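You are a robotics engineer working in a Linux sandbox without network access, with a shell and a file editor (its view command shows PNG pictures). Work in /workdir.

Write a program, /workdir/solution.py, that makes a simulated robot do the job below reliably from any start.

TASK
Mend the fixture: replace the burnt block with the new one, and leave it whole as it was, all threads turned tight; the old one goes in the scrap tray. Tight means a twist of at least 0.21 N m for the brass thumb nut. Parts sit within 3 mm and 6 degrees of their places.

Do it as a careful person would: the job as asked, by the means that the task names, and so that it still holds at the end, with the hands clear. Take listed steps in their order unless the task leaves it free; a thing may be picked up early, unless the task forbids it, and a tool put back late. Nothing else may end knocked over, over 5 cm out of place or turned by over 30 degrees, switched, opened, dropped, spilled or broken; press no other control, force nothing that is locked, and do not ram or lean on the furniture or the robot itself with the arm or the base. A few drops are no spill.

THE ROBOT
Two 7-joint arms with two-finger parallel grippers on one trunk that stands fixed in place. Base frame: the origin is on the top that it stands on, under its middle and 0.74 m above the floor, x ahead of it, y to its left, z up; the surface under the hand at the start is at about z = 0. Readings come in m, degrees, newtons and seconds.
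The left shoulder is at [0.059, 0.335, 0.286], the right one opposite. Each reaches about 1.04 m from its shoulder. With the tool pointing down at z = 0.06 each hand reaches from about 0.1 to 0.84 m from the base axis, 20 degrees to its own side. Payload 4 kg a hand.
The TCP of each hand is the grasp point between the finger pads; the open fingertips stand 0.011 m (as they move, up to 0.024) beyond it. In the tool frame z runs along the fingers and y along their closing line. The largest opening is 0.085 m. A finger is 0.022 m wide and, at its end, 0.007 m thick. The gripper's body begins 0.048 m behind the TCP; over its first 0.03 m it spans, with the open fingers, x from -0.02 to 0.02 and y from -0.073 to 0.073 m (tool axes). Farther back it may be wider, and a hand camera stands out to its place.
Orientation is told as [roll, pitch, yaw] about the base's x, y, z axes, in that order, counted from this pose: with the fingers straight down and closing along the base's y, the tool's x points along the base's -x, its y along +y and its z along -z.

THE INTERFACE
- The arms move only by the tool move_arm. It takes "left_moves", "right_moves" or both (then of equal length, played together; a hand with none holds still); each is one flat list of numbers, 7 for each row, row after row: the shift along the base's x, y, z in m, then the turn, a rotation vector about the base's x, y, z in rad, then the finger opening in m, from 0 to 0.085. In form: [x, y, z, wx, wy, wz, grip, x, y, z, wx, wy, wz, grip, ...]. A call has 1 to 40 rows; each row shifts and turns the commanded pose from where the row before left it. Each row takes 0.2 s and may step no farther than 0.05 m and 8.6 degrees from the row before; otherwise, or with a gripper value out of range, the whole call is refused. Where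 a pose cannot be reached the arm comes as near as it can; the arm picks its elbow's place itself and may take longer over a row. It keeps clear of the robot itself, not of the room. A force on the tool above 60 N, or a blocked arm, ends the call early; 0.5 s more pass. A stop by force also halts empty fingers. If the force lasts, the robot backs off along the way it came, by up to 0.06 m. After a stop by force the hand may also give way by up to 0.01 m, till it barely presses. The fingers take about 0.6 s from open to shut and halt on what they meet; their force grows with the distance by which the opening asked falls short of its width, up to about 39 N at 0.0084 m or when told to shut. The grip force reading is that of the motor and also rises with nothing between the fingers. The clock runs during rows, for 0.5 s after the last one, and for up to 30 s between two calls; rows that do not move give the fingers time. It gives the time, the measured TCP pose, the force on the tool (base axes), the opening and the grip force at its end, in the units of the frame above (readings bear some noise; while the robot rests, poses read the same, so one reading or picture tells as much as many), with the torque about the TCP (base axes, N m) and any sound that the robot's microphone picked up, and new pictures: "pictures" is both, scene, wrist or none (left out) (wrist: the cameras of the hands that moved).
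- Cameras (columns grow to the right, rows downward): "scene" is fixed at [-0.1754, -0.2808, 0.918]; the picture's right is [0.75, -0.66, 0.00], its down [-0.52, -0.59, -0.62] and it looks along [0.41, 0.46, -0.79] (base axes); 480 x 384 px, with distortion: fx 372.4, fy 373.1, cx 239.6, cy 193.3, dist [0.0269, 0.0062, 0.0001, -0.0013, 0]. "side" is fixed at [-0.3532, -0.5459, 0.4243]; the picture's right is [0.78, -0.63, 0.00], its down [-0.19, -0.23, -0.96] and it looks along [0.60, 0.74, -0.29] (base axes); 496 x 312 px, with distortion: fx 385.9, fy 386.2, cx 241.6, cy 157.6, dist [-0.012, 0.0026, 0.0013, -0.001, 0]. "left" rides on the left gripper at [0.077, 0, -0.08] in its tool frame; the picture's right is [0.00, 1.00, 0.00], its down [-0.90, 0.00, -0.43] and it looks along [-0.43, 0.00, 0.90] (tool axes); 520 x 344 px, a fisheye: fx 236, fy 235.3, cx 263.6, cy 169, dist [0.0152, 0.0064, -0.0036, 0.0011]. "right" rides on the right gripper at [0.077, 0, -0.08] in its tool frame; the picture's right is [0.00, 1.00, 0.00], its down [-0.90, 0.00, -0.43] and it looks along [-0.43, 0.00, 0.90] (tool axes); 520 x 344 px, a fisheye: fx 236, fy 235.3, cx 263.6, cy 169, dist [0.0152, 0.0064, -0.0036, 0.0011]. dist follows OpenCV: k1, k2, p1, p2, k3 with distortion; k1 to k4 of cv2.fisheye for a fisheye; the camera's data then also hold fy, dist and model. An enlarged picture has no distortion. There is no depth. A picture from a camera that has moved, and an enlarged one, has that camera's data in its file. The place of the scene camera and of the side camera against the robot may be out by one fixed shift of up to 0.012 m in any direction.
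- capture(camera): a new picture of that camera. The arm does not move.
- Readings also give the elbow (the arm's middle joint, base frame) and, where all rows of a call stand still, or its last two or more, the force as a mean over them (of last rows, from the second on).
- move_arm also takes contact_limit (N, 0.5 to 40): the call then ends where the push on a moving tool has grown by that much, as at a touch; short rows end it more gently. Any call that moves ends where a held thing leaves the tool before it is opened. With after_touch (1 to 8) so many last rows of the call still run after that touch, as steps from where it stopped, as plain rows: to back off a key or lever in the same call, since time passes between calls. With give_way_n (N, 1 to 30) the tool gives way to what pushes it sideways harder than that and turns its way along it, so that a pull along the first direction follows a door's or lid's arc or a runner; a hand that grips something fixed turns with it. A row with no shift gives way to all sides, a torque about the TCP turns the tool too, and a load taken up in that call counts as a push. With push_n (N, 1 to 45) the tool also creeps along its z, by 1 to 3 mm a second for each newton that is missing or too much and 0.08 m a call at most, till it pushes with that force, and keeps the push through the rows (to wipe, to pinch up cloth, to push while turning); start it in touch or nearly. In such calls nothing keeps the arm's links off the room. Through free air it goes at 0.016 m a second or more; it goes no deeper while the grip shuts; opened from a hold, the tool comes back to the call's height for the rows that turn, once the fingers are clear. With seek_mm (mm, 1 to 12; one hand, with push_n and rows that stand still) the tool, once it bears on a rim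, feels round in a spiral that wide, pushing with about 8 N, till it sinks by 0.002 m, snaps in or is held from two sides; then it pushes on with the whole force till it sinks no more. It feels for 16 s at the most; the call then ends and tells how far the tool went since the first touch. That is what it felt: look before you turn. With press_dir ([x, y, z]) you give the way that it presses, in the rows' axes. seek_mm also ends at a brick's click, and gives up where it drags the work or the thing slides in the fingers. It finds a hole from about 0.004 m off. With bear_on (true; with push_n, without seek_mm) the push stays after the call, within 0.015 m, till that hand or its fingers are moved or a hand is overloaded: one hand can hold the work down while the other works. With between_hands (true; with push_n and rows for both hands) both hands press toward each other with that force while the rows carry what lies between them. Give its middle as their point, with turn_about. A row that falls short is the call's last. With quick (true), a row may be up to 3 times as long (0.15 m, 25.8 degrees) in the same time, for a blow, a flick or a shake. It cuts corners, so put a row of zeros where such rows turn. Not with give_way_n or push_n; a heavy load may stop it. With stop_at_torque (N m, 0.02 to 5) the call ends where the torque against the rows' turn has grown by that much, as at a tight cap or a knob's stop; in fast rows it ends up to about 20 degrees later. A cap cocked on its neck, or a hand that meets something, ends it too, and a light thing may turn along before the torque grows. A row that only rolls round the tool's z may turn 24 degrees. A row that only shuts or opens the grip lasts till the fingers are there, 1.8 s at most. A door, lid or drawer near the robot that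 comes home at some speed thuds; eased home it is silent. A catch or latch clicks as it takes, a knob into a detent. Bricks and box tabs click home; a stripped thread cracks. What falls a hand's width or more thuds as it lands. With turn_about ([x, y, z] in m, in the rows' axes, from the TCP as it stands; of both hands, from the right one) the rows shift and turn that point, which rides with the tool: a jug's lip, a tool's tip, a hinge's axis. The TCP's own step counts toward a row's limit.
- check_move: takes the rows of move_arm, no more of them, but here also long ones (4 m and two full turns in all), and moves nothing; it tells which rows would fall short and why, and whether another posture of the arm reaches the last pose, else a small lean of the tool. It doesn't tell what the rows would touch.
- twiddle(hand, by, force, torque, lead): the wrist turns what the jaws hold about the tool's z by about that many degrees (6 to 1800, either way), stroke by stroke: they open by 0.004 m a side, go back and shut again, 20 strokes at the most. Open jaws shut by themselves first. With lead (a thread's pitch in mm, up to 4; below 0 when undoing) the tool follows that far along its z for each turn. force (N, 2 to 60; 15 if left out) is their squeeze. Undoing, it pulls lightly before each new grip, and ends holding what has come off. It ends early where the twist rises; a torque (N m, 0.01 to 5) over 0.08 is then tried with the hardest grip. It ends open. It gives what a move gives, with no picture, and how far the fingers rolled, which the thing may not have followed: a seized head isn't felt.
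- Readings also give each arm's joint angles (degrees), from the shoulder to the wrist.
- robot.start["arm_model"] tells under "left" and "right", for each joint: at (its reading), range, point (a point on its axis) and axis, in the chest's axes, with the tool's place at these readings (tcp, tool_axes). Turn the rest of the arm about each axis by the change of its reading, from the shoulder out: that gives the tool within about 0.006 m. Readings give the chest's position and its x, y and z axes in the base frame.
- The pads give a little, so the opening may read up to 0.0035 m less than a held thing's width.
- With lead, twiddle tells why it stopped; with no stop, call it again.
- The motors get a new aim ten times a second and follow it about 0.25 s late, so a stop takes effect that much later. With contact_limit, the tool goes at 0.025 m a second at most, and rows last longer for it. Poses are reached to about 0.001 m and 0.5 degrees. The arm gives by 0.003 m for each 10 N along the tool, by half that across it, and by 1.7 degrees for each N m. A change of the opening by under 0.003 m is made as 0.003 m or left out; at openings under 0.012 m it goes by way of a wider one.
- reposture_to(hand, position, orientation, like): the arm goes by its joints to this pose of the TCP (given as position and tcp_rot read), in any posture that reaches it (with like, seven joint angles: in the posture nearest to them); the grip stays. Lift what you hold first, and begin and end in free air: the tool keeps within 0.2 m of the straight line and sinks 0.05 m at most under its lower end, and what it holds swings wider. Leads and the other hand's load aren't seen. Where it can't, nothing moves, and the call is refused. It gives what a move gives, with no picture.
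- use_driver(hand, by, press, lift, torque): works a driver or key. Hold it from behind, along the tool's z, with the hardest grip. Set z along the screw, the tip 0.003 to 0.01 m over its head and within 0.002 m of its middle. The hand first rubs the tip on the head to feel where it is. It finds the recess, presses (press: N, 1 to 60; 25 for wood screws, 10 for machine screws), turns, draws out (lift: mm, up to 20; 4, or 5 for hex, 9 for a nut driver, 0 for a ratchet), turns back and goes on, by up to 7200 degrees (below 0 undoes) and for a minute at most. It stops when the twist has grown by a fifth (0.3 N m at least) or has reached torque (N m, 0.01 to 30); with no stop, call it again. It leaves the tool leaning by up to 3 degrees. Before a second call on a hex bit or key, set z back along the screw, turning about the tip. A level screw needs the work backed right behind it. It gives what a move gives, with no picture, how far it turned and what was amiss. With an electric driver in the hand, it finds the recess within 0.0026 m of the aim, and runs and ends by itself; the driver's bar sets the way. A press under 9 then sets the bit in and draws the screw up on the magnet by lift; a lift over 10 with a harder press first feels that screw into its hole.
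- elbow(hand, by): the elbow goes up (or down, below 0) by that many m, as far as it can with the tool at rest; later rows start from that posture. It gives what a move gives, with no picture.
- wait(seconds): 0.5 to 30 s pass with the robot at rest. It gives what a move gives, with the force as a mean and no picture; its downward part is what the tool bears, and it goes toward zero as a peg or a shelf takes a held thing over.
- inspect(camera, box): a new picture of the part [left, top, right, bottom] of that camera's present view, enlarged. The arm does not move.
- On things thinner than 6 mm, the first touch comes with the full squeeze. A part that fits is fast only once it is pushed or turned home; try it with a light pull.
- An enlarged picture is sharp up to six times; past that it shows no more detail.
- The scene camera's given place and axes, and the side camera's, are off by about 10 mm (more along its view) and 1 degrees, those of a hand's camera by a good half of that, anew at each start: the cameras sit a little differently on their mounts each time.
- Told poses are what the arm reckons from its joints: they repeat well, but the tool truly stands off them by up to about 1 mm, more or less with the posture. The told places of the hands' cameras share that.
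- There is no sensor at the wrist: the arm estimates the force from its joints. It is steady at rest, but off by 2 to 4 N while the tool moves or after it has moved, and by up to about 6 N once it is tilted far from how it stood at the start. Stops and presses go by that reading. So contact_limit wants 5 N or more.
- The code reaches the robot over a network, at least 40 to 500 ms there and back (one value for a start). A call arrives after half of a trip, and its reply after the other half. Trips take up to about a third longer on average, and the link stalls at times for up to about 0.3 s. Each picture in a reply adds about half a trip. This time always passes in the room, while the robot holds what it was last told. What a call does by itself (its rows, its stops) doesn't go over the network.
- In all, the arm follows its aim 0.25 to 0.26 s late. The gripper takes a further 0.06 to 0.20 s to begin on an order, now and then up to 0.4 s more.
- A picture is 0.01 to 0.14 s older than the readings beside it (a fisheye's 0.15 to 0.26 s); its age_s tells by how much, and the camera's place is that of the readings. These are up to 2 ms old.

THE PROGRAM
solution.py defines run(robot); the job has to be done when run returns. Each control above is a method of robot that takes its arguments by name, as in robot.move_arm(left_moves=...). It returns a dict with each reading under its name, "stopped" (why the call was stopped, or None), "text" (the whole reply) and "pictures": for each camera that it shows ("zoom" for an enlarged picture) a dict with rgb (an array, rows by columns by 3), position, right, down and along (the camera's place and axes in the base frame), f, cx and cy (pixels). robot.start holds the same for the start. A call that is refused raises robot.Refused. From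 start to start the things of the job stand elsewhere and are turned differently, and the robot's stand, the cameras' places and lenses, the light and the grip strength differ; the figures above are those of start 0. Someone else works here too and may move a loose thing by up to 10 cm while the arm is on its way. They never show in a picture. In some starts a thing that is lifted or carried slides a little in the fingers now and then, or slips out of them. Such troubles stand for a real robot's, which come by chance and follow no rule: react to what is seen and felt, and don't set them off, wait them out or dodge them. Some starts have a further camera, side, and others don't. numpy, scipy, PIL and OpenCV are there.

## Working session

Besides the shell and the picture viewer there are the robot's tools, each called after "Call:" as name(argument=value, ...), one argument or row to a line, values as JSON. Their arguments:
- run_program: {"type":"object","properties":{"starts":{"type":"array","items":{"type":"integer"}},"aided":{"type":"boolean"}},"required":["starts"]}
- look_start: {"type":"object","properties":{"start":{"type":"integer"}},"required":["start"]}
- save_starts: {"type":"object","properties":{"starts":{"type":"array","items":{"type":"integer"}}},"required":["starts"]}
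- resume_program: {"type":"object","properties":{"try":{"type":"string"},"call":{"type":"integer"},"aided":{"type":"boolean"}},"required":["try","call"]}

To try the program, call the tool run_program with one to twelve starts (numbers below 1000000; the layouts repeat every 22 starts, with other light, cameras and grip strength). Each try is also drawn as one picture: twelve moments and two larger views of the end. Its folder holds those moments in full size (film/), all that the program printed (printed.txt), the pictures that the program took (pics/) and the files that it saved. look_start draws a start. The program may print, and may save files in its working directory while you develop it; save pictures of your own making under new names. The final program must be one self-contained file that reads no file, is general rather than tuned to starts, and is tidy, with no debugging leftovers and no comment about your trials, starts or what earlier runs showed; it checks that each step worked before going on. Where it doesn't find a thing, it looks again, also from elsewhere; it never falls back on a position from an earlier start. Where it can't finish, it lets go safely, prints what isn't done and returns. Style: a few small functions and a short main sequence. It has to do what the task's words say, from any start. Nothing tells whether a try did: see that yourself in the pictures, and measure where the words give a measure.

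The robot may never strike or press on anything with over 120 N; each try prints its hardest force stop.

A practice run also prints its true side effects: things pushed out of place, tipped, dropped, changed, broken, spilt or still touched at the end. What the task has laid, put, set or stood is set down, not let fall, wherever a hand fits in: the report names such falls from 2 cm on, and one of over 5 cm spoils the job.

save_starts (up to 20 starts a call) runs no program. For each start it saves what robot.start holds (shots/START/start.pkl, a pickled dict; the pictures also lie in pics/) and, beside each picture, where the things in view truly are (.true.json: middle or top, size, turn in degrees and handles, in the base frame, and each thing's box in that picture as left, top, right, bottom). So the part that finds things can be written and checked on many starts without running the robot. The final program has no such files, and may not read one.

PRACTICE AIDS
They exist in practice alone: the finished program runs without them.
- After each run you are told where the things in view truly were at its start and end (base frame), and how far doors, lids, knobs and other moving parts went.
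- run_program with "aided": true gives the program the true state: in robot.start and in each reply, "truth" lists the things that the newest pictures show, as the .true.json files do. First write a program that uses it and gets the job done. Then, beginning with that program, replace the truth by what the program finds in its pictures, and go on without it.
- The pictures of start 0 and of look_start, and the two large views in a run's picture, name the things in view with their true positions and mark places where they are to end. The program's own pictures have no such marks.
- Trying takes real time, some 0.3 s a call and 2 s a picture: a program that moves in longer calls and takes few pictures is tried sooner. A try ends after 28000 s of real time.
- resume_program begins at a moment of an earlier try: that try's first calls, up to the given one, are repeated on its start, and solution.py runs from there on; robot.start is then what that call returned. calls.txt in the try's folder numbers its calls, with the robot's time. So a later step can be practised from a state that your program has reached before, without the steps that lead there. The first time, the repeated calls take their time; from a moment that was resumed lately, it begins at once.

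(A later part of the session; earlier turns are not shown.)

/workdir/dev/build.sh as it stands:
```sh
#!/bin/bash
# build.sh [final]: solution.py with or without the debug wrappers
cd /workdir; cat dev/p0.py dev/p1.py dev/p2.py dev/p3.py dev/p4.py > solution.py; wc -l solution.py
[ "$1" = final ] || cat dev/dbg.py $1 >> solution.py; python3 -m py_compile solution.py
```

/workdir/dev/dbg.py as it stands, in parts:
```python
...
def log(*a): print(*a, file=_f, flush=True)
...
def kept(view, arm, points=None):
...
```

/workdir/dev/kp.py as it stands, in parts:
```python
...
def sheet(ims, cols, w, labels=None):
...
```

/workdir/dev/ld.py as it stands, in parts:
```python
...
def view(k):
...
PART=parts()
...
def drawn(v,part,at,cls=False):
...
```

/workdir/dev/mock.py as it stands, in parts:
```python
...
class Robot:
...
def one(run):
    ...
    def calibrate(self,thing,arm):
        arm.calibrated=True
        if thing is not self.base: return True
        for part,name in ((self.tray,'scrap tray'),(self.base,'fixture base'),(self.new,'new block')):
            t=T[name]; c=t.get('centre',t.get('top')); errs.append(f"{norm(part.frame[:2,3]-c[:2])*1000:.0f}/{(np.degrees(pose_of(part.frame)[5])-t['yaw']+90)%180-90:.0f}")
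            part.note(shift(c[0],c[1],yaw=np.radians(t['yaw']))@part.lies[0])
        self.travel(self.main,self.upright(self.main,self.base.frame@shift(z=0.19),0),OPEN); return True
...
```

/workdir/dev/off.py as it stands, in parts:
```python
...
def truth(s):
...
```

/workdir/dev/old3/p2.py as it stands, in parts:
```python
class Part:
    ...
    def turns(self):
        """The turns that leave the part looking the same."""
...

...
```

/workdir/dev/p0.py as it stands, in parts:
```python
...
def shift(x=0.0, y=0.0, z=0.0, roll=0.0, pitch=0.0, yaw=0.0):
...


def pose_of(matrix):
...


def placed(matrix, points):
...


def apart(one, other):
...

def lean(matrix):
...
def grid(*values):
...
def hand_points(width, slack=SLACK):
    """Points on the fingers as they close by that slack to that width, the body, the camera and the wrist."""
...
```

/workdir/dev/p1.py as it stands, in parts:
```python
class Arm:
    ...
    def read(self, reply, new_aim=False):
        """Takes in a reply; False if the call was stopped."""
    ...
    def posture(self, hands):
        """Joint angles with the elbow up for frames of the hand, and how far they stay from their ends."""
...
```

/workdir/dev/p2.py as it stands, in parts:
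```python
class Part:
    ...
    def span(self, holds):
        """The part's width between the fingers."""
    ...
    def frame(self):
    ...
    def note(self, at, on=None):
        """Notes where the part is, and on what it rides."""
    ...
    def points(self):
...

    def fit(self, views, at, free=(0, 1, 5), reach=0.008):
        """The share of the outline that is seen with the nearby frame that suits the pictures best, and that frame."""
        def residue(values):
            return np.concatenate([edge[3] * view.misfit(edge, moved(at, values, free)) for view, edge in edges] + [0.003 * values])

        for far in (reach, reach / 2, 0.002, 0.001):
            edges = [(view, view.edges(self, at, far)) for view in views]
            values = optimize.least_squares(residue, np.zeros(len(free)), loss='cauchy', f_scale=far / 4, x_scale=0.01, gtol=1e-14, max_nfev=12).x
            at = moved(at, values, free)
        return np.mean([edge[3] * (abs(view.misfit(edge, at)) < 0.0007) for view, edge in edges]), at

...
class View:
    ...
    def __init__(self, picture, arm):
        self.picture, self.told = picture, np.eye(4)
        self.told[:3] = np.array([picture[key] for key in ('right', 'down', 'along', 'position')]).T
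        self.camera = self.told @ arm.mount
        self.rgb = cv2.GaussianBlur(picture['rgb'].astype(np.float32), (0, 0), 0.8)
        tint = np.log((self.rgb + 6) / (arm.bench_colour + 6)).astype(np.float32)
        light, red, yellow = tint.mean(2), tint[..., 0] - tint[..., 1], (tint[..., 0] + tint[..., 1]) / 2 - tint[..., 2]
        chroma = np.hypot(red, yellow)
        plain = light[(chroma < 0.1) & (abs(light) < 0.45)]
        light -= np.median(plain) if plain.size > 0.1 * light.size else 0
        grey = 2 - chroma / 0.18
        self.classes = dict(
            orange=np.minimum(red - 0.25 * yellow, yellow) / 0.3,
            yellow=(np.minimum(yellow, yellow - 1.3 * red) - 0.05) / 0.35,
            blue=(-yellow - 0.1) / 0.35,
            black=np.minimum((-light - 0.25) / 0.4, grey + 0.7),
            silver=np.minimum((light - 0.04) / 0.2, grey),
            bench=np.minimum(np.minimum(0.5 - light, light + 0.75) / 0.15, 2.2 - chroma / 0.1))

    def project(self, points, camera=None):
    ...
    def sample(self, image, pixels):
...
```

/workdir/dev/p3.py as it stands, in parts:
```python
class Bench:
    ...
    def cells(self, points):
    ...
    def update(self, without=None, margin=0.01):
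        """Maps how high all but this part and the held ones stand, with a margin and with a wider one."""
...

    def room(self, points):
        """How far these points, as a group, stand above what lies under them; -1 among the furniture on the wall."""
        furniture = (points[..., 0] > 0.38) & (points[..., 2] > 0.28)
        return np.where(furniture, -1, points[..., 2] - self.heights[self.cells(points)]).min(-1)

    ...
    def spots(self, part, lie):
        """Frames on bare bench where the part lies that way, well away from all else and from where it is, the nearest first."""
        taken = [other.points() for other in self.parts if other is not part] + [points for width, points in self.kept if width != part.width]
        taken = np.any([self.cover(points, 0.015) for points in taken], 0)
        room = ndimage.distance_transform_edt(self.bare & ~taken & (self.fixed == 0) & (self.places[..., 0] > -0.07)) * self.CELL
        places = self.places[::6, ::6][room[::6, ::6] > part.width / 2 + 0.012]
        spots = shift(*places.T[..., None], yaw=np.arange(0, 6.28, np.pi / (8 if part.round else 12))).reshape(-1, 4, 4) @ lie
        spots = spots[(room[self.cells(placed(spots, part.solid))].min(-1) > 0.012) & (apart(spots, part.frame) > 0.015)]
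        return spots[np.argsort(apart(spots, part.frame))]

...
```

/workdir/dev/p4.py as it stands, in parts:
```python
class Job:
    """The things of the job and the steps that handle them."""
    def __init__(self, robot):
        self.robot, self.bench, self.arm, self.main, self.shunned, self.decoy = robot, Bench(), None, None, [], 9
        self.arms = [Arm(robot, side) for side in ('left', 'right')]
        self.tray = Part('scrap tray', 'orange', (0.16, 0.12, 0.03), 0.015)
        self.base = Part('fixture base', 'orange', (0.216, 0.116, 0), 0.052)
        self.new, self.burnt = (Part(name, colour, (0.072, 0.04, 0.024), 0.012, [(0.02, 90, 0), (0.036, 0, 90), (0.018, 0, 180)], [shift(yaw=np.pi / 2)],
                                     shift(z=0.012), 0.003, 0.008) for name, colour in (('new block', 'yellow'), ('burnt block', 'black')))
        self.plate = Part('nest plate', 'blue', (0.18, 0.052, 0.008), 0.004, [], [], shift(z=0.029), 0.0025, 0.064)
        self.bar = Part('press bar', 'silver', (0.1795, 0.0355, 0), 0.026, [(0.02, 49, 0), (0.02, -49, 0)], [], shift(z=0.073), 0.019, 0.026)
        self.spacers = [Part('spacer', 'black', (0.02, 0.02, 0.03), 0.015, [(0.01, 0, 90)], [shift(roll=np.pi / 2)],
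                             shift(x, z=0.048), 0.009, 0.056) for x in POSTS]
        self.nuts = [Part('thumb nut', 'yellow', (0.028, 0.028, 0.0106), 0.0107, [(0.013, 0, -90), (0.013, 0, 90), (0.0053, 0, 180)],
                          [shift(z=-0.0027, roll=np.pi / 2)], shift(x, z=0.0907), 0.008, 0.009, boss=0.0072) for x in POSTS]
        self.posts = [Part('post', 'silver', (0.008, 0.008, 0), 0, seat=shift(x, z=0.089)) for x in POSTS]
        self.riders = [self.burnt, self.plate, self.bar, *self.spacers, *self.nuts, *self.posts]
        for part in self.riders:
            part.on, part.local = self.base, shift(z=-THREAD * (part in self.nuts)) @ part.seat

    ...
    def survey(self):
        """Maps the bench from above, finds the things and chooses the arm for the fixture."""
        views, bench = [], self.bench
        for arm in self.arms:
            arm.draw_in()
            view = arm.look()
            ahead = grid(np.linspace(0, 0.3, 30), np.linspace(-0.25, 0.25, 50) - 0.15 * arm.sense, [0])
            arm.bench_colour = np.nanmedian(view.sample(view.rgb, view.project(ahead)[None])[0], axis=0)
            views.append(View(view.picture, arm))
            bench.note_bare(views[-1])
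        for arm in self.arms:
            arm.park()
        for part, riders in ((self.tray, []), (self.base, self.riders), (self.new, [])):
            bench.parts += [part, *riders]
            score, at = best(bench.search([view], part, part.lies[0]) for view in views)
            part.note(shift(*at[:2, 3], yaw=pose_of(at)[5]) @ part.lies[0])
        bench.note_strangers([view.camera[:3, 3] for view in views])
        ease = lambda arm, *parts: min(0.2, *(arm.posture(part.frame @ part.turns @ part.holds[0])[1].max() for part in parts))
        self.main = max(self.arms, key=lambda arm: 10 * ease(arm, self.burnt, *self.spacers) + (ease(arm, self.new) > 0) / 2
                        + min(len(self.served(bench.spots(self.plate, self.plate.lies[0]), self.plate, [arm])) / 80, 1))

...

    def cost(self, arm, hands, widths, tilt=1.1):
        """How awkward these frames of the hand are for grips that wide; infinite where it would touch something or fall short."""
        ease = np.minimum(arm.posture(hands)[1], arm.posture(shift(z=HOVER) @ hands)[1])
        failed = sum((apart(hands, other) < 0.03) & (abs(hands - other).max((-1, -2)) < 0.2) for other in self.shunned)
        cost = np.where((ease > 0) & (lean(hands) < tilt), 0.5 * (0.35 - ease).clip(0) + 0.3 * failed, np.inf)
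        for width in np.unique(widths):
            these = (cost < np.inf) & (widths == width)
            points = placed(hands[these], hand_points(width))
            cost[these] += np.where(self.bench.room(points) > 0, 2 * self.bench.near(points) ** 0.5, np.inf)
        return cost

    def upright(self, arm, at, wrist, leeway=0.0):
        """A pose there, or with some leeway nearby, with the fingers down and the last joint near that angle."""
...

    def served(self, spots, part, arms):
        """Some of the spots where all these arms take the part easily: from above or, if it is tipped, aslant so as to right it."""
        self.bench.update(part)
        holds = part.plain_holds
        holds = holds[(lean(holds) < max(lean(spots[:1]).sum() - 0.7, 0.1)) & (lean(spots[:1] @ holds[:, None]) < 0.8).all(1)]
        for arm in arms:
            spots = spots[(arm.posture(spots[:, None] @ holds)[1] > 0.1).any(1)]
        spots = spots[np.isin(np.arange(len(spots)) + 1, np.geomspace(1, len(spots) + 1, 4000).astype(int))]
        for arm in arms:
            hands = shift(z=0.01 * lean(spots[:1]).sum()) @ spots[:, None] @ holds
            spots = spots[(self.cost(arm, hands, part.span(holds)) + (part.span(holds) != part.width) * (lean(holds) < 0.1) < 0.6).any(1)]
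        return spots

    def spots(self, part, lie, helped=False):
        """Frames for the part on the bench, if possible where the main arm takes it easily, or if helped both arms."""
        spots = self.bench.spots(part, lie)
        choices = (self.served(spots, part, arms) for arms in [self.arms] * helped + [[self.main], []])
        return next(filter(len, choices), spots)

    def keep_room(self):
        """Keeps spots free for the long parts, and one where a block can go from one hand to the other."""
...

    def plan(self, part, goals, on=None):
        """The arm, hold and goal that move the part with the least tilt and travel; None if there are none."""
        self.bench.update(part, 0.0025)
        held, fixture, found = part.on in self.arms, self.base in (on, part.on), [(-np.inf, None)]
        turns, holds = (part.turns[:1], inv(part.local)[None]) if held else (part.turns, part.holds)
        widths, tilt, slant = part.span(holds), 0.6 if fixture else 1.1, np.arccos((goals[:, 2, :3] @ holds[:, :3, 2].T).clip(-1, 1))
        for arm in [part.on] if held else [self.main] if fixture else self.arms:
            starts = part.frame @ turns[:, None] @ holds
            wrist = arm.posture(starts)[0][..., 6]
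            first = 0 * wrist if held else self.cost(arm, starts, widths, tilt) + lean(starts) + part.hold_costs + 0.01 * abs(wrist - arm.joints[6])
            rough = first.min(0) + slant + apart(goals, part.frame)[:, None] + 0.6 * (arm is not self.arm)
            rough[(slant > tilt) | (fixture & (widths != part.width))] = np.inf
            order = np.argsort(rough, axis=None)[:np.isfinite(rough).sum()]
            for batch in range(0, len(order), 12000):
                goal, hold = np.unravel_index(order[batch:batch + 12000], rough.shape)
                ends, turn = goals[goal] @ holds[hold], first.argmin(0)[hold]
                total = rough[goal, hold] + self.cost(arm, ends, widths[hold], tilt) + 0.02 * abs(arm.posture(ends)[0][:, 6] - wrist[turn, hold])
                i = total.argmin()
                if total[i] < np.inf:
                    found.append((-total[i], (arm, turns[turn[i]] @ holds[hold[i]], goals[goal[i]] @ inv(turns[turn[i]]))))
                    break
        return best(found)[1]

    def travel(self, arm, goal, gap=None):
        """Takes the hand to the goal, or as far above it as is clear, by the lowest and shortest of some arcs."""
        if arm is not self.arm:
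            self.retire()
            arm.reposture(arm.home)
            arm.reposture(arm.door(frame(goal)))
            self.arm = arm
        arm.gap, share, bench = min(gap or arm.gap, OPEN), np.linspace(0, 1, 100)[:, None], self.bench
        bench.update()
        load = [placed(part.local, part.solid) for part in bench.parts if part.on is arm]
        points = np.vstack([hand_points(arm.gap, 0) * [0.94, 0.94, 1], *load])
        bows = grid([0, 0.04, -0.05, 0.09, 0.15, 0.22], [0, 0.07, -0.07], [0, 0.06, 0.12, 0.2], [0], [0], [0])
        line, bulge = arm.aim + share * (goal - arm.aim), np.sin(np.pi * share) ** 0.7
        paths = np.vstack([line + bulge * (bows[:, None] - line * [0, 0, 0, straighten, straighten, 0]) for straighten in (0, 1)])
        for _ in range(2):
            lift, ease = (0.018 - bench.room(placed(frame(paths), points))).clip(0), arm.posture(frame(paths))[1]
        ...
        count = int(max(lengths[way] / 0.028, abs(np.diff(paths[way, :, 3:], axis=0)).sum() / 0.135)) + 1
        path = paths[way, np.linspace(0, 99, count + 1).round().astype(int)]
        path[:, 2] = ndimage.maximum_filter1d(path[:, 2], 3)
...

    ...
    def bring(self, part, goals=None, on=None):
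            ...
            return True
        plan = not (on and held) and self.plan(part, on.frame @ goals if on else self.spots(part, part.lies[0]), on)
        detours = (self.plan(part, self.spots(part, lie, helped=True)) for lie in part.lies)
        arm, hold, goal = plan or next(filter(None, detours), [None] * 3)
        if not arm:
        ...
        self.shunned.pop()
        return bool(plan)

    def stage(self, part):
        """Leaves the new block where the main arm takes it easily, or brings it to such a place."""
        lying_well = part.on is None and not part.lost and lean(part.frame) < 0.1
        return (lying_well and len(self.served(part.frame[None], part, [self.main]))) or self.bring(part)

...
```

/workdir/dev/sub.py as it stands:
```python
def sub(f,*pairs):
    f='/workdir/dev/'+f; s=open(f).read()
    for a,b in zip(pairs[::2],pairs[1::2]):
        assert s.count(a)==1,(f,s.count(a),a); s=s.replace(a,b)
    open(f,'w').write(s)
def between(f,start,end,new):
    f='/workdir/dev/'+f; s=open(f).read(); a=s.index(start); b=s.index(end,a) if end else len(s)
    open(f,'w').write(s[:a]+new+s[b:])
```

```bash
cd /workdir/dev; cat > /tmp/t.py <<'EOF'
import sys; sys.argv=sys.argv[:1]
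exec(open('/workdir/dev/mock.py').read().split("def one(run)")[0])
ims=[]
for run in ('019_start0','019_start2','019_start10','019_start12'):
    start=int(run.split('start')[1]); r=Robot(run,start); job=Job(r); r.job=job; job.survey(); job.keep_room(); b=job.bench; nut=job.nuts[0]
    b.update(); im=np.dstack([np.clip(b.heights/0.3,0,1)*255,b.bare*70,(b.heights>0)*90]).astype(np.uint8)
    sp=b.spots(nut,nut.lies[1]); n=[]
    for arm,col in ((job.main,(0,255,0)),([a for a in job.arms if a is not job.main][0],(0,160,255))):
        h=nut.plain_holds; h=h[(lean(h)<0.87)&(lean(sp[0]@h)<0.8)]; hands=shift(z=0.015)@sp[:,None]@h
        ease=arm.posture(hands)[1]; c=job.cost(arm,hands,0.028); n+=[len(h),(ease>0.1).any(1).sum(),(c<np.inf).any(1).sum(),(c<0.6).any(1).sum()]
        for s in sp[(c<0.6).any(1)]: i,j=b.cells(s[:3,3]); im[i-1:i+1,j-1+2*(arm is job.main):j+1+2*(arm is job.main)]=col
    print(start,job.main.side,len(sp),n); ims.append(im[::-1,::-1][40:290,20:640])
from kp import sheet
sheet(ims,2,620)
EOF
python3 /tmp/t.py
```

```text
0 right 11951 [2, np.int64(5896), np.int64(477), np.int64(471), 2, np.int64(5340), np.int64(736), np.int64(728)]
2 left 16720 [2, np.int64(8337), np.int64(1472), np.int64(1470), 2, np.int64(5723), np.int64(997), np.int64(993)]
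10 left 6486 [2, np.int64(2717), np.int64(382), np.int64(371), 2, np.int64(2979), np.int64(213), np.int64(208)]
12 right 11886 [2, np.int64(5286), np.int64(500), np.int64(489), 2, np.int64(5472), np.int64(413), np.int64(407)]
```

View /workdir/dev/v.png

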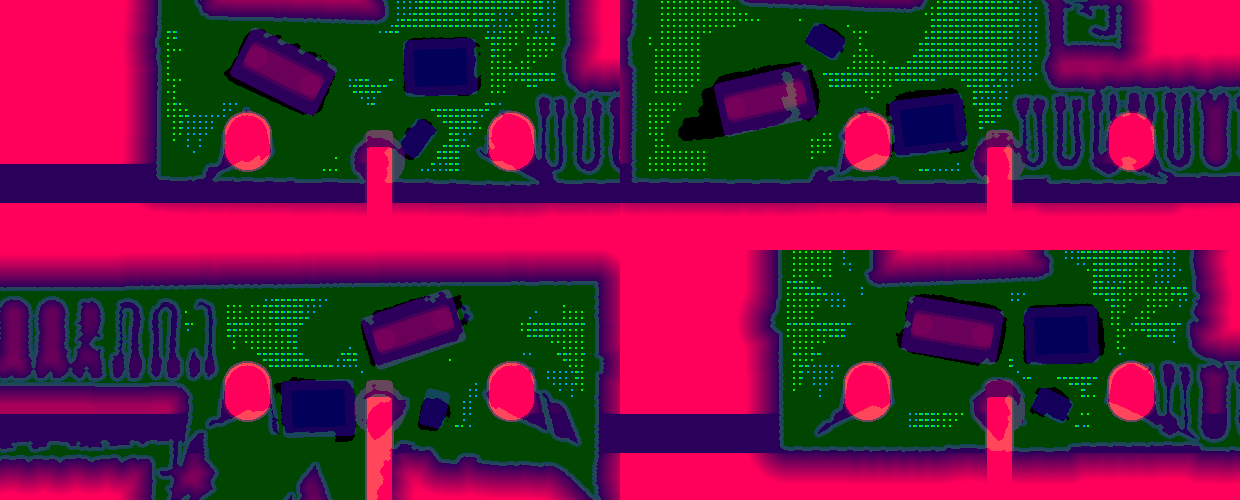

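```bash
cd /workdir/dev; cat > /tmp/e.py <<'EOF'
import sys; sys.path.insert(0,'/workdir/dev')
from sub import *
between('p4.py',"    def served(","    def plan(",'''    def served(self, spots, part, arms):
        """Some of the spots where all these arms take the part easily: from above or, if it is tipped, aslant so as to right it."""
        self.bench.update(part)
        tipped = lean(spots[:1]).sum()
        holds = part.plain_holds[(lean(part.plain_holds) < max(tipped - 0.7, 0.1)) & (lean(spots[:1] @ part.plain_holds[:, None]) < 0.8).all(1)]
        holds = holds[(part.span(holds) == part.width) | (tipped > 0.1)]
        for arm in arms:
            hands = shift(z=0.01 * tipped) @ spots[:, None] @ holds
            spots = spots[(self.cost(arm, hands, part.span(holds), 1, 0.1) < 0.6).any(1)]
        return spots[np.isin(np.arange(len(spots)) + 1, np.geomspace(1, len(spots) + 1, 4000).astype(int))]

    def spots(self, part, lie, arms):
        return self.served(self.bench.spots(part, lie), part, arms)

    def keep_room(self):
        """Keeps spots free for the long parts, and one where a block can go from one hand to the other."""
        for part, arms in ((self.plate, [self.main]), (self.bar, [self.main]), (self.new, self.arms)):
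            self.bench.kept += [(part.width, placed(spot, part.corners)) for spot in self.spots(part, part.lies[0], arms)[:1]]

''')
sub('p4.py',"widths, tilt=1.1):","widths, tilt=1.1, spare=0.0):","cost = np.where((ease > 0) &","cost = np.where((ease > spare) &",
"min(len(self.served(bench.spots(self.plate, self.plate.lies[0]), self.plate, [arm])) / 80, 1))","min(len(self.spots(self.plate, self.plate.lies[0], [arm])) / 80, 1))",
'''        plan = not (on and held) and self.plan(part, on.frame @ goals if on else self.spots(part, part.lies[0]), on)
        detours = (self.plan(part, self.spots(part, lie, helped=True)) for lie in part.lies)
''','''        plan, takers = on and not held and self.plan(part, on.frame @ goals, on), self.arms if on is self.tray else [self.main]
        detours = (self.plan(part, self.spots(part, lie, arms)) for lie in part.lies for arms in (takers, []))
''',"        return bool(plan)\n","        return bool(plan) if on else part.stands()\n",
'''        lying_well = part.on is None and not part.lost and lean(part.frame) < 0.1
        return (lying_well and len(''','''        return (part.stands() and len(''',
"self.cost(arm, ends, widths[hold], tilt) +", "self.cost(arm, shift(z=0.002 * (on is None)) @ ends, widths[hold], tilt) +",
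"np.linspace(0, 1, 100)[:, None], self.bench","np.linspace(0, 1, 70)[:, None], self.bench","np.linspace(0, 99, count + 1)","np.linspace(0, len(share) - 1, count + 1)",
'''        line, bulge = arm.aim + share * (goal - arm.aim), np.sin(np.pi * share) ** 0.7
        paths = np.vstack([line + bulge * (bows[:, None] - line * [0, 0, 0, straighten, straighten, 0]) for straighten in (0, 1)])
''','''        line, upright = arm.aim + share * (goal - arm.aim), arm.aim + (2 * share - 0.5).clip(0, 1) * (goal - arm.aim)
        upright[:, :5] = np.c_[line[:, :3], upright[:, 3:5] * (abs(4 * share - 2) - 1).clip(0)]  # It turns only while it is straight.
        paths = np.vstack([way + np.sin(np.pi * share) ** 0.7 * bows[:, None] for way in (line, upright)])
''')
sub('p2.py',"    def fit(self, views",'''    def stands(self):
        """Whether it stands upright on the bench, as far as is known."""
        return self.on is None and not self.lost and lean(self.frame @ self.turns).min() < 0.1

    def fit(self, views''')
sub('p3.py',"        places = self.places[::6, ::6][room[::6, ::6] > part.width / 2 + 0.012]","        places = self.places[::7, ::7][room[::7, ::7] > part.width / 2 + 0.012]")
EOF
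python3 /tmp/e.py; cd /workdir; rm /tmp/dm*; time timeout 570 python3 dev/dropmock.py '019_start0,019_start2,019_start10,019_start12' nut,spacer 2
```

```text
0 thumb nut off lie 3 at [0.307 0.187] yaw -1.18 gap 30 n 12 FAIL there is no clear way cpu 29 ['there is no clear wa', 'there is no clear wa']
0 spacer back lie 0 at [0.329 0.246] yaw -0.46 gap 15 n 2 FAIL  cpu 4 ['there is no way to m', '']
0 spacer back lie 1 at [0.214 0.085] yaw 0.18 gap 30 n 12 FAIL there is no clear way cpu 14 ['there is no clear wa', 'there is no clear wa']
0 thumb nut back lie 3 at [0.319 0.258] yaw -2.81 gap 12 n 2 FAIL  cpu 4 ['there is no way to m', '']
0 thumb nut back lie 2 at [0.325 0.222] yaw 2.55 gap 18 n 2 FAIL  cpu 5 ['there is no way to m', '']
0 thumb nut back lie 3 at [0.276 0.044] yaw 2.70 gap 58 n 12 FAIL there is no clear way cpu 17 ['there is no clear wa', 'there is no clear wa']
2 thumb nut off lie 3 at [0.142 0.704] yaw 1.73 gap 8 n 12 FAIL there is no clear way cpu 22 ['there is no clear wa', 'there is no clear wa']
2 thumb nut off lie 3 at [0.244 0.752] yaw -0.95 gap 10 n 12 FAIL there is no clear way cpu 33 ['there is no clear wa', 'there is no clear wa']
2 thumb nut off lie 3 at [0.262 0.55 ] yaw 0.24 gap 32 n 12 FAIL there is no clear way cpu 32 ['there is no clear wa', 'there is no clear wa']
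2 spacer off lie 1 at [0.142 0.767] yaw 2.42 gap 35 n 12 FAIL there is no clear way cpu 12 ['there is no clear wa', 'there is no clear wa']
2 spacer off lie 1 at [0.232 0.66 ] yaw 2.56 gap 18 n 12 FAIL there is no clear way cpu 15 ['there is no clear wa', 'there is no clear wa']
2 spacer back lie 1 at [0.16  0.742] yaw 1.16 gap 15 n 12 FAIL there is no clear way cpu 13 ['there is no clear wa', 'there is no clear wa']
2 thumb nut back lie 2 at [0.105 0.699] yaw 2.95 gap 10 n 12 FAIL there is no clear way cpu 15 ['there is no clear wa', 'there is no clear wa']
2 thumb nut back lie 3 at [0.21  0.674] yaw 1.52 gap 5 n 12 FAIL there is no clear way cpu 34 ['there is no clear wa', 'there is no clear wa']
2 thumb nut back lie 2 at [0.146 0.716] yaw 1.68 gap 21 n 12 FAIL there is no clear way cpu 13 ['there is no clear wa', 'there is no clear wa']
10 thumb nut off lie 3 at [ 0.272 -0.205] yaw 2.67 gap 7 n 2 FAIL  cpu 4 ['there is no way to m', '']
10 spacer back lie 1 at [ 0.283 -0.202] yaw -0.57 gap 8 n 6 ok cpu 19 []
10 thumb nut back lie 3 at [0.246 0.031] yaw 2.68 gap 4 n 2 FAIL  cpu 4 ['there is no way to m', '']
12 thumb nut off lie 3 at [ 0.253 -0.009] yaw -0.34 gap 6 n 12 FAIL there is no clear way cpu 29 ['there is no clear wa', 'there is no clear wa']
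12 thumb nut back lie 3 at [ 0.215 -0.053] yaw 3.05 gap 12 n 12 FAIL there is no clear way cpu 20 ['there is no clear wa', 'there is no clear wa']
('spacer', 0) 111F111111111111
('spacer', 1) 224FFFF223633133
('thumb nut', 0) 111111
('thumb nut', 1) 423
('thumb nut', 2) 12FFF222
('thumb nut', 3) FFFFFFF3F34FF4F
real	6m23.302s
user	9m59.198s
sys	0m49.147s
```

```bash
cd /tmp; for f in $(grep -l "no clear way" dm*_*.txt); do head -1 $f | cut -c1-60; grep -E "^(plan .* from|TROUBLE)" $f | cut -c1-150 | sed 's/  */ /g' | grep -B1 -m1 TROUBLE; done | sed 's/TROUBLE there is no clear way//'
```

```text
0 thumb nut off lie 3 at [0.307 0.187] yaw -1.18 gap 30 n 12
plan 292 right from [ 0.28 0.1 0.03 -0. -0.52 0. ] to [ 0.37 -0.07 0.03 0. 1.05 -0.39]
 | thumb nut [292 98 20] lean 180 
0 spacer back lie 1 at [0.116 0.119] yaw -0.48 gap 44 n 4 ok
plan 178 right from [ 0.11 0.12 0.03 -0. -0.52 -0.48] to [ 0.17 0. 0.03 -0. 1.05 -0.39]
 | spacer [116 119 22] lean 90 
0 spacer back lie 1 at [0.214 0.085] yaw 0.18 gap 30 n 12 FA
plan 162 right from [ 0.2 0. 0.03 0. -0.52 -1.18] to [ 0.24 -0.02 0.03 -0. 1.05 -0.39]
 | spacer [205 -7 22] lean 90 
0 thumb nut back lie 3 at [0.276 0.044] yaw 2.70 gap 58 n 12
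plan 292 right from [ 0.26 0.05 0.03 0. -0.52 -0.44] to [ 0.37 -0.07 0.03 0. 1.05 -0.39]
 | thumb nut [276 44 20] lean 180 
12 thumb nut back lie 3 at [ 0.215 -0.053] yaw 3.05 gap 12 n
plan 1748 left from [ 0.21 -0.07 0.03 0. -0.52 1.47] to [ 0.3 -0.26 0.03 0. 1.05 0.39]
 | thumb nut [215 -53 20] lean 180 
12 thumb nut off lie 3 at [ 0.253 -0.009] yaw -0.34 gap 6 n 
plan 245 right from [-0.01 0.15 0.03 0. -0.52 3.14] to [ 0.37 -0.26 0.03 0. 1.05 -1.18]
 | thumb nut [-22 150 20] lean 180 
2 thumb nut off lie 3 at [0.142 0.704] yaw 1.73 gap 8 n 12 F
plan 874 left from [ 0.14 0.72 0.03 0. -0.52 -1.41] to [0.21 0.76 0.03 0. 1.05 0. ]
 | thumb nut [142 704 72] lean 180 
2 spacer back lie 1 at [0.16  0.742] yaw 1.16 gap 15 n 12 FA
plan 1304 left from [ 0.16 0.75 0.03 0. -0.52 -1.98] to [0.17 0.78 0.02 0. 1.05 0. ]
 | spacer [160 742 22] lean 90 
2 thumb nut back lie 2 at [0.105 0.699] yaw 2.95 gap 10 n 12
plan 1322 left from [ 0.18 0.77 0.03 -0. -0.52 -0.39] to [0.2 0.78 0.02 0. 1.05 0. ]
 | thumb nut [190 762 30] lean 90 
2 thumb nut back lie 3 at [0.21  0.674] yaw 1.52 gap 5 n 12 
plan 887 left from [0.23 0.68 0.02 0. 1.05 0.34] to [ 0.12 0.79 0.03 0. -0.52 -0.79]
 | thumb nut [210 674 8] lean 180 
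2 thumb nut back lie 2 at [0.146 0.716] yaw 1.68 gap 21 n 12
plan 1376 left from [ 0.14 0.73 0.03 0. -0.52 -1.46] to [0.17 0.78 0.02 0. 1.05 0. ]
 | thumb nut [146 713 26] lean 90 
2 thumb nut off lie 1 at [0.183 0.711] yaw 2.00 gap 11 n 4 o
plan 1375 left from [ 0.14 0.77 0.03 0. -0.52 2.36] to [ 0.15 0.8 0.02 -0. 1.05 -0. ]
 | thumb nut [133 782 26] lean 90 
2 thumb nut off lie 3 at [0.244 0.752] yaw -0.95 gap 10 n 12
plan 857 left from [ 0.23 0.75 0.03 -0. -0.52 -0.16] to [ 0.28 0.76 0.03 -0. 1.05 0. ]
 | thumb nut [244 752 36] lean 180 
2 thumb nut off lie 3 at [0.262 0.55 ] yaw 0.24 gap 32 n 12 
plan 857 left from [ 0.26 0.56 0.03 0. -0.52 -1.72] to [ 0.28 0.76 0.03 -0. 1.05 -0. ]
 | thumb nut [262 550 20] lean 180 
2 spacer off lie 1 at [0.142 0.767] yaw 2.42 gap 35 n 12 FAI
plan 1304 left from [ 0.13 0.77 0.03 0. -0.52 -0.72] to [ 0.15 0.78 0.02 -0. 1.05 -0. ]
 | spacer [142 767 22] lean 90 
2 spacer off lie 1 at [0.232 0.66 ] yaw 2.56 gap 18 n 12 FAI
plan 1304 left from [ 0.2 0.8 0.03 0. -0.52 -0. ] to [0.2 0.8 0.02 0. 1.05 0. ]
 | spacer [205 798 22] lean 90 
```

```bash
cd /workdir/dev; cat > /tmp/e.py <<'EOF'
import sys; sys.path.insert(0,'/workdir/dev')
from sub import *
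sub('p3.py',"def room(self, points):","def room(self, points, headroom=0.0):","(points[..., 2] > 0.28)","(points[..., 2] + headroom > 0.28)")
sub('p4.py',"np.where(self.bench.room(points) > 0, 2 *","np.where(self.bench.room(points, 0.15) > 0, 2 *")
EOF
python3 /tmp/e.py; cd /workdir; rm /tmp/dm*; time timeout 570 python3 dev/dropmock.py '019_start0,019_start2,019_start10,019_start12' nut,spacer 2
```

```text
0 spacer back lie 0 at [0.329 0.246] yaw -0.46 gap 15 n 2 FAIL  cpu 4 ['there is no way to m', '']
0 thumb nut back lie 3 at [0.319 0.258] yaw -2.81 gap 12 n 2 FAIL  cpu 5 ['there is no way to m', '']
0 thumb nut back lie 2 at [0.325 0.222] yaw 2.55 gap 18 n 2 FAIL  cpu 5 ['there is no way to m', '']
10 thumb nut off lie 3 at [ 0.205 -0.222] yaw -3.06 gap 8 n 2 FAIL  cpu 4 ['there is no way to m', '']
10 thumb nut off lie 3 at [ 0.272 -0.205] yaw 2.67 gap 7 n 2 FAIL  cpu 4 ['there is no way to m', '']
10 spacer back lie 1 at [ 0.283 -0.202] yaw -0.57 gap 8 n 5 ok cpu 14 []
10 thumb nut back lie 3 at [0.246 0.031] yaw 2.68 gap 4 n 2 FAIL  cpu 4 ['there is no way to m', '']
12 thumb nut back lie 3 at [ 0.215 -0.053] yaw 3.05 gap 12 n 12 FAIL there is no clear way cpu 27 ['there is no clear wa', 'there is no clear wa']
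('spacer', 0) 111F111111111111
('spacer', 1) 2223122223533133
('thumb nut', 0) 111111
('thumb nut', 1) 223
('thumb nut', 2) 22F32222
('thumb nut', 3) 3F32224FF34F34F
real	3m47.974s
user	6m46.488s
sys	0m29.207s
```

```bash
cd /workdir/dev; cat > /tmp/t.py <<'EOF'
import sys; sys.argv=sys.argv[:1]
exec(open('/workdir/dev/mock.py').read().split("def one(run)")[0])
for start,cases in ((10,[(0.205,-0.222,3),(0.272,-0.205,3),(0.246,0.031,3)]),(0,[(0.319,0.258,3),(0.325,0.222,2)])):
    run=f'019_start{start}'; r=Robot(run,start); job=Job(r); r.job=job; job.survey(); b=job.bench; nut=job.nuts[0]; T=truth(start); t=T['fixture base']; job.base.note(shift(*t['centre'][:2],yaw=np.radians(t['yaw']))@job.base.lies[0])
    for x,y,lie in cases:
        nut.note(shift(x,y)@nut.lies[lie]); b.update(nut,0.0025); print(start,'in base',(inv(job.base.frame)@nut.frame)[:2,3].round(3))
        H=(nut.frame@nut.turns[:,None]@nut.holds).reshape(-1,4,4); w=np.tile(nut.span(nut.holds),16); H=H[(lean(H)<0.9)&(w==0.028)]
        for arm in job.arms:
            h=H[arm.posture(H)[1]>0]
            if not len(h): continue
            P=placed(h,hand_points(0.028)); room=b.room(P,0.15); i=room.argmax(); j=(P[i,:,2]-b.heights[b.cells(P[i])]).argmin()
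            print('  ',arm.side,len(h),room[i].round(4),pose_of(h[i]).round(2),hand_points(0.028)[j].round(3),P[i,j].round(3), (room==-1).mean().round(2))
EOF
python3 /tmp/t.py; cat /tmp/dm12_*.txt | grep -E "^(12|plan .* from|TROUBLE)" | cut -c1-150 | sed 's/  */ /g' | grep -B2 -m1 TROUBLE
```

```text
10 in base [-0.131  0.037]
   left 3136 0.0073 [ 0.21 -0.23  0.03 -0.    0.    1.96] [ 0.     0.021 -0.024] [ 0.188 -0.236  0.007] 0.18
   right 950 0.0032 [ 0.21 -0.24  0.03  0.    0.79 -1.18] [ 0.011 -0.021 -0.024] [ 0.187 -0.235  0.003] 0.39
10 in base [-0.134 -0.032]
   left 2904 -0.005 [ 0.27 -0.22  0.02  0.    0.52 -1.96] [-0.024  0.075  0.044] [ 0.334 -0.252  0.075] 0.33
   right 2306 -0.0303 [ 0.27 -0.2   0.03 -0.    0.26  1.96] [0.038 0.016 0.075] [ 0.236 -0.158  0.095] 0.48
10 in base [ 0.099 -0.076]
   left 2962 -0.0051 [ 0.25  0.04  0.03  0.    0.   -2.36] [-0.103  0.024  0.066] [0.34  0.091 0.097] 0.33
   right 3108 -0.0051 [ 0.25  0.04  0.03  0.    0.   -2.36] [-0.103  0.024  0.066] [0.34  0.091 0.097] 0.31
0 in base [-0.047  0.086]
   left 2528 -0.0276 [ 0.32  0.26  0.03 -0.    0.    0.  ] [-0.103 -0.024  0.066] [0.216 0.234 0.097] 0.59
   right 2748 -0.0243 [0.31 0.26 0.03 0.   0.26 2.36] [0.011 0.037 0.   ] [0.281 0.244 0.028] 0.4
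0 in base [-0.017  0.106]
   left 1296 -0.0054 [0.32 0.2  0.03 0.79 0.   0.  ] [-0.011 -0.028 -0.024] [ 0.308  0.201 -0.005] 0.8
   right 1124 -0.0104 [0.32 0.22 0.04 0.   0.52 3.14] [0.047 0.    0.115] [0.219 0.222 0.115] 0.49
plan 1748 left from [ 0.21 -0.07 0.03 0. -0.52 1.47] to [ 0.36 -0.18 0.03 0. 1.05 3.14]
plan 193 left from [ 0.37 -0.18 0.04 0. -0.52 -0. ] to [ 0.31 -0.24 0.04 0. -0.52 -1.57]
TROUBLE there is no clear way | thumb nut [ 377 -182 13] lean 90 
```

```bash
cd /workdir/dev; python3 - <<'EOF'
import sys; sys.path.insert(0,'/workdir/dev')
from sub import *
sub('p3.py',"        places = self.places[::7, ::7][room[::7, ::7] > part.width / 2 + 0.012]","        places = self.places[::7, ::7][((room > part.width / 2 + 0.012) & (self.places[..., 0] < 0.32))[::7, ::7]]")
EOF
cd /workdir; rm /tmp/dm*; time timeout 575 python3 dev/dropmock.py '019_start0,019_start4,019_start14,019_start17' block,plate 2
```

```text
4 burnt block back lie 1 at [0.25  0.472] yaw -1.52 gap 9 n 2 FAIL  cpu 2 ['there is no way to m', '']
4 new block back lie 1 at [0.189 0.178] yaw -1.68 gap 5 n 2 FAIL  cpu 2 ['there is no way to m', '']
17 burnt block back lie 1 at [0.108 0.081] yaw -2.30 gap 4 n 2 FAIL  cpu 1 ['there is no way to m', '']
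17 nest plate back lie 0 at [0.112 0.144] yaw -1.87 gap 15 n 2 FAIL  cpu 0 ['there is no way to m', '']
('burnt block', 0) 11
('burnt block', 1) FF
('burnt block', 2) 22
('burnt block', 3) 43
('nest plate', 0) 11111111111111F1
('new block', 0) 1221
('new block', 1) F4
('new block', 3) 43
real	1m32.095s
user	2m44.039s
sys	0m14.163s
```

```bash
cd /workdir; cat > /tmp/t.py <<'EOF'
exec(open('dev/ld.py').read())
ims=[];lab=[]; part=PART['burnt block']
for run in ('020_*','024_*'):
    ks=[k for k in kept(run) if k['name']=='burnt block' and k['zoom'] and k['truth'].get('burnt block')]
    last=None
    for k in ks:
        t=k['truth']['burnt block'][0]; c=np.array(t['centre']); key=(k['run'],k['tag'],round(c[2],2))
        if key==last or t['tilt']>5: continue
        last=key; at=shift(c[0],c[1],c[2]-0.003,yaw=np.radians(t['yaw'])); v=view(k)
        px=v.project(placed(at,grid(np.linspace(-.03,.03,12),np.linspace(-.015,.015,8),[0.012]))); 
        if px.min()<0 or px.max()>519: continue
        tint=np.log((v.sample(v.rgb,px[None])[0]+6)/(k['colour']+6)); l=tint.mean(1); r=tint[:,0]-tint[:,1]; y=(tint[:,0]+tint[:,1])/2-tint[:,2]
        if len(ims)<16 and (c[2]<0.025 or len(ims)%4==0): ims.append(v.picture['rgb']); lab.append(f"{k['run'][9:]} {k['i']} {k['tag']} l{np.median(l):.2f} r{np.median(r):.2f} y{np.median(y):.2f}"); print(lab[-1], np.percentile(l,[10,90]).round(2), part.fit([v],at)[0].round(2))
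sheet(ims,6,230,lab)
EOF
python3 /tmp/t.py
```

```text
0 15 locate l-0.74 r0.08 y0.13 [-0.99 -0.62] 0.41
3 57 find l-0.89 r0.11 y0.13 [-1.03 -0.73] 0.43
```

View /workdir/dev/v.png

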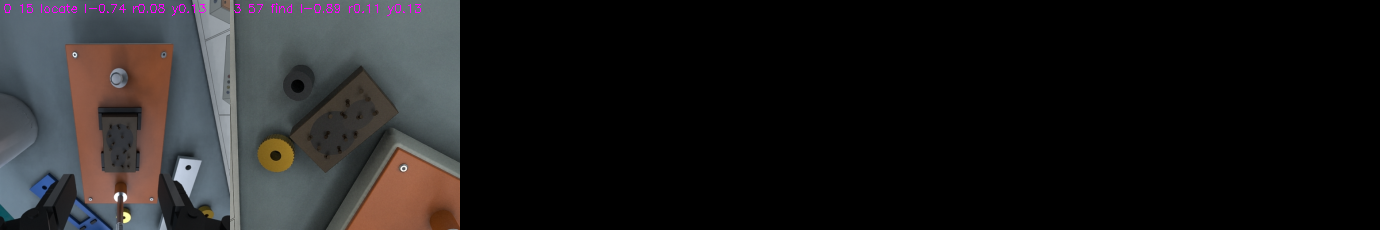

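```bash
cd /workdir; cat > /tmp/t.py <<'EOF'
exec(open('dev/ld.py').read())
ims=[];lab=[]; part=PART['burnt block']
ks=[k for run in ('016_*','020_*','024_*') for k in kept(run) if k['name']=='burnt block' and k['zoom']]
print([(k['run'][:3]+k['run'][9:],k['i'],k['tag'],k['at'][2,3].round(2)) for k in ks if k['at'][2,3]<0.03][:40])
ks=[k for k in ks if k['at'][2,3]<0.03]
for k in ks[::max(1,len(ks)//6)][:6]:
    v=view(k); tint=np.log((v.rgb+6)/(k['colour']+6)); l=tint.mean(2); w=tint[...,0]-tint[...,2]
    ims.append([v.picture['rgb'],np.dstack([np.clip(v.classes['black']*255,0,255)]*3).astype(np.uint8),np.dstack([np.clip((w+0.1)/0.4*255,0,255)]*3).astype(np.uint8)])
sheet([i[j] for j in range(3) for i in ims],len(ims),200)
EOF
python3 /tmp/t.py
```

```text
Traceback (most recent call last):
  File "/tmp/t.py", line 3, in <module>
    ks=[k for run in ('016_*','020_*','024_*') for k in kept(run) if k['name']=='burnt block' and k['zoom']]
                                                                                                  ~^^^^^^^^
KeyError: 'zoom'
```

View /workdir/dev/v.png

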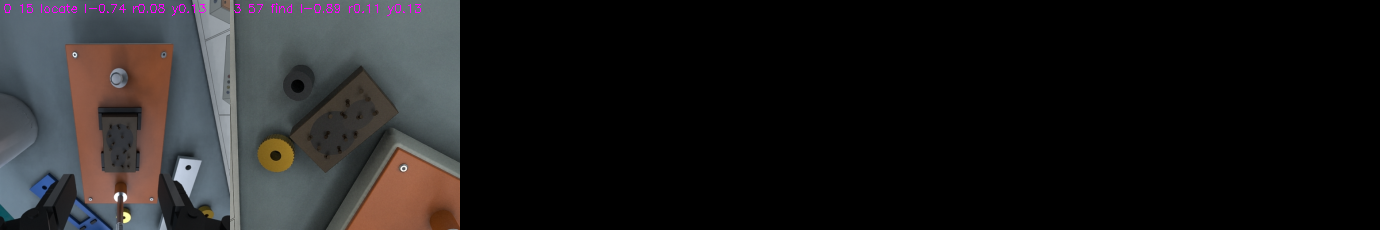

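```bash
cd /workdir; sed -i "s/('016_\*','020_\*','024_\*')/('020_*','024_*')/; s/k\['zoom'\]/k.get('zoom',1)/" /tmp/t.py; python3 /tmp/t.py
```

```text
[('0243', 57, 'find', np.float64(0.01)), ('0243', 58, 'find', np.float64(0.01)), ('0243', 59, 'find', np.float64(0.01)), ('0243', 63, 'find', np.float64(0.01)), ('0243', 64, 'find', np.float64(0.01)), ('0243', 65, 'find', np.float64(0.01)), ('0243', 69, 'find', np.float64(0.01)), ('0243', 70, 'find', np.float64(0.01)), ('0243', 71, 'find', np.float64(0.01)), ('0243', 75, 'find', np.float64(0.01)), ('0243', 76, 'find', np.float64(0.01)), ('0243', 77, 'find', np.float64(0.01)), ('0243', 81, 'find', np.float64(0.01)), ('0243', 82, 'find', np.float64(0.01)), ('0243', 83, 'find', np.float64(0.01)), ('0243', 87, 'find', np.float64(0.01)), ('0243', 88, 'find', np.float64(0.01)), ('0243', 89, 'find', np.float64(0.01)), ('0243', 93, 'find', np.float64(0.01)), ('0243', 94, 'find', np.float64(0.01)), ('0243', 95, 'find', np.float64(0.01)), ('0243', 99, 'find', np.float64(0.01)), ('0243', 100, 'find', np.float64(0.01)), ('0243', 104, 'find', np.float64(0.01)), ('0243', 105, 'find', np.float64(0.01)), ('0243', 106, 'find', np.float64(0.01)), ('0243', 110, 'find', np.float64(0.01)), ('0243', 111, 'find', np.float64(0.01)), ('0243', 112, 'find', np.float64(0.01)), ('0243', 116, 'find', np.float64(0.01)), ('0243', 117, 'find', np.float64(0.01)), ('0243', 118, 'find', np.float64(0.01))]
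```

View /workdir/dev/v.png

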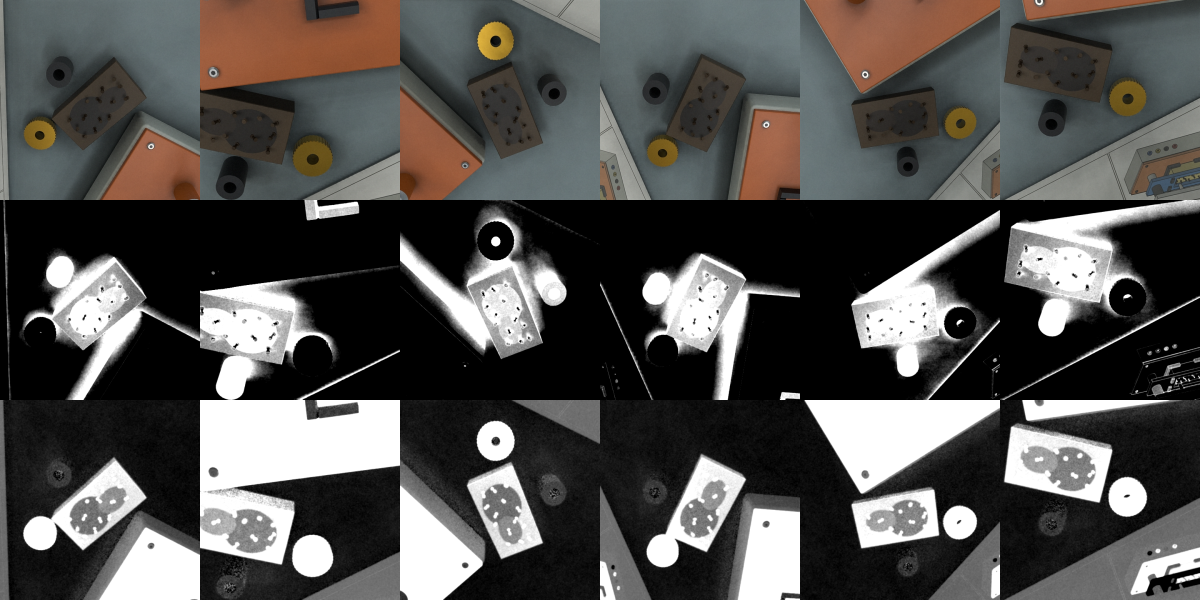

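```bash
cd /workdir; python3 - <<'EOF'
import sys; sys.path.insert(0,'/workdir/dev')
from sub import *
sub('p2.py',"        grey = 2 - chroma / 0.18\n","        grey, warm = 2 - chroma / 0.18, tint[..., 0] - tint[..., 2]\n","            silver=","            brown=np.minimum(np.minimum(warm / 0.12, (0.65 - warm) / 0.15), (-light - 0.05) / 0.2),\n            silver=")
sub('p4.py',"('burnt block', 'black')","('burnt block', 'brown')")
EOF
cat > /tmp/t.py <<'EOF'
exec(open('dev/ld.py').read())
part=PART['burnt block']; ims=[]; out=[]
for run in ('019_*','020_*','024_*'):
  for k in kept(run):
    if k['name']=='burnt block' and k.get('zoom',1) and k['truth'].get('burnt block') and (k['tag']=='put' or k['i']%9==0):
        t=k['truth']['burnt block'][0]; c=np.array(t['centre']); at=shift(c[0],c[1],c[2]-0.003,yaw=np.radians(t['yaw'])); v=view(k)
        px=v.project(placed(at,part.corners))
        if px.min()<0 or px.max()>519: continue
        part.colour='black'; a=part.fit([v],at); part.colour='brown'; b=part.fit([v],at)
        out.append(f"{k['run'][9:]}:{k['tag']} z{c[2]:.2f} {a[0]:.2f}>{b[0]:.2f} e{apart(b[1],at)*1000:.1f}")
        if k['tag']=='put' and len(ims)<12: ims+=[drawn(v,part,b[1]),drawn(v,part,b[1],1)]
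print(out); 
if ims: sheet(ims,6,200)
EOF
python3 /tmp/t.py
```

```text
['3:find z0.01 0.36>0.99 e1.4']
```

```bash
cd /workdir; dev/build.sh
```

```text
906 solution.py
```

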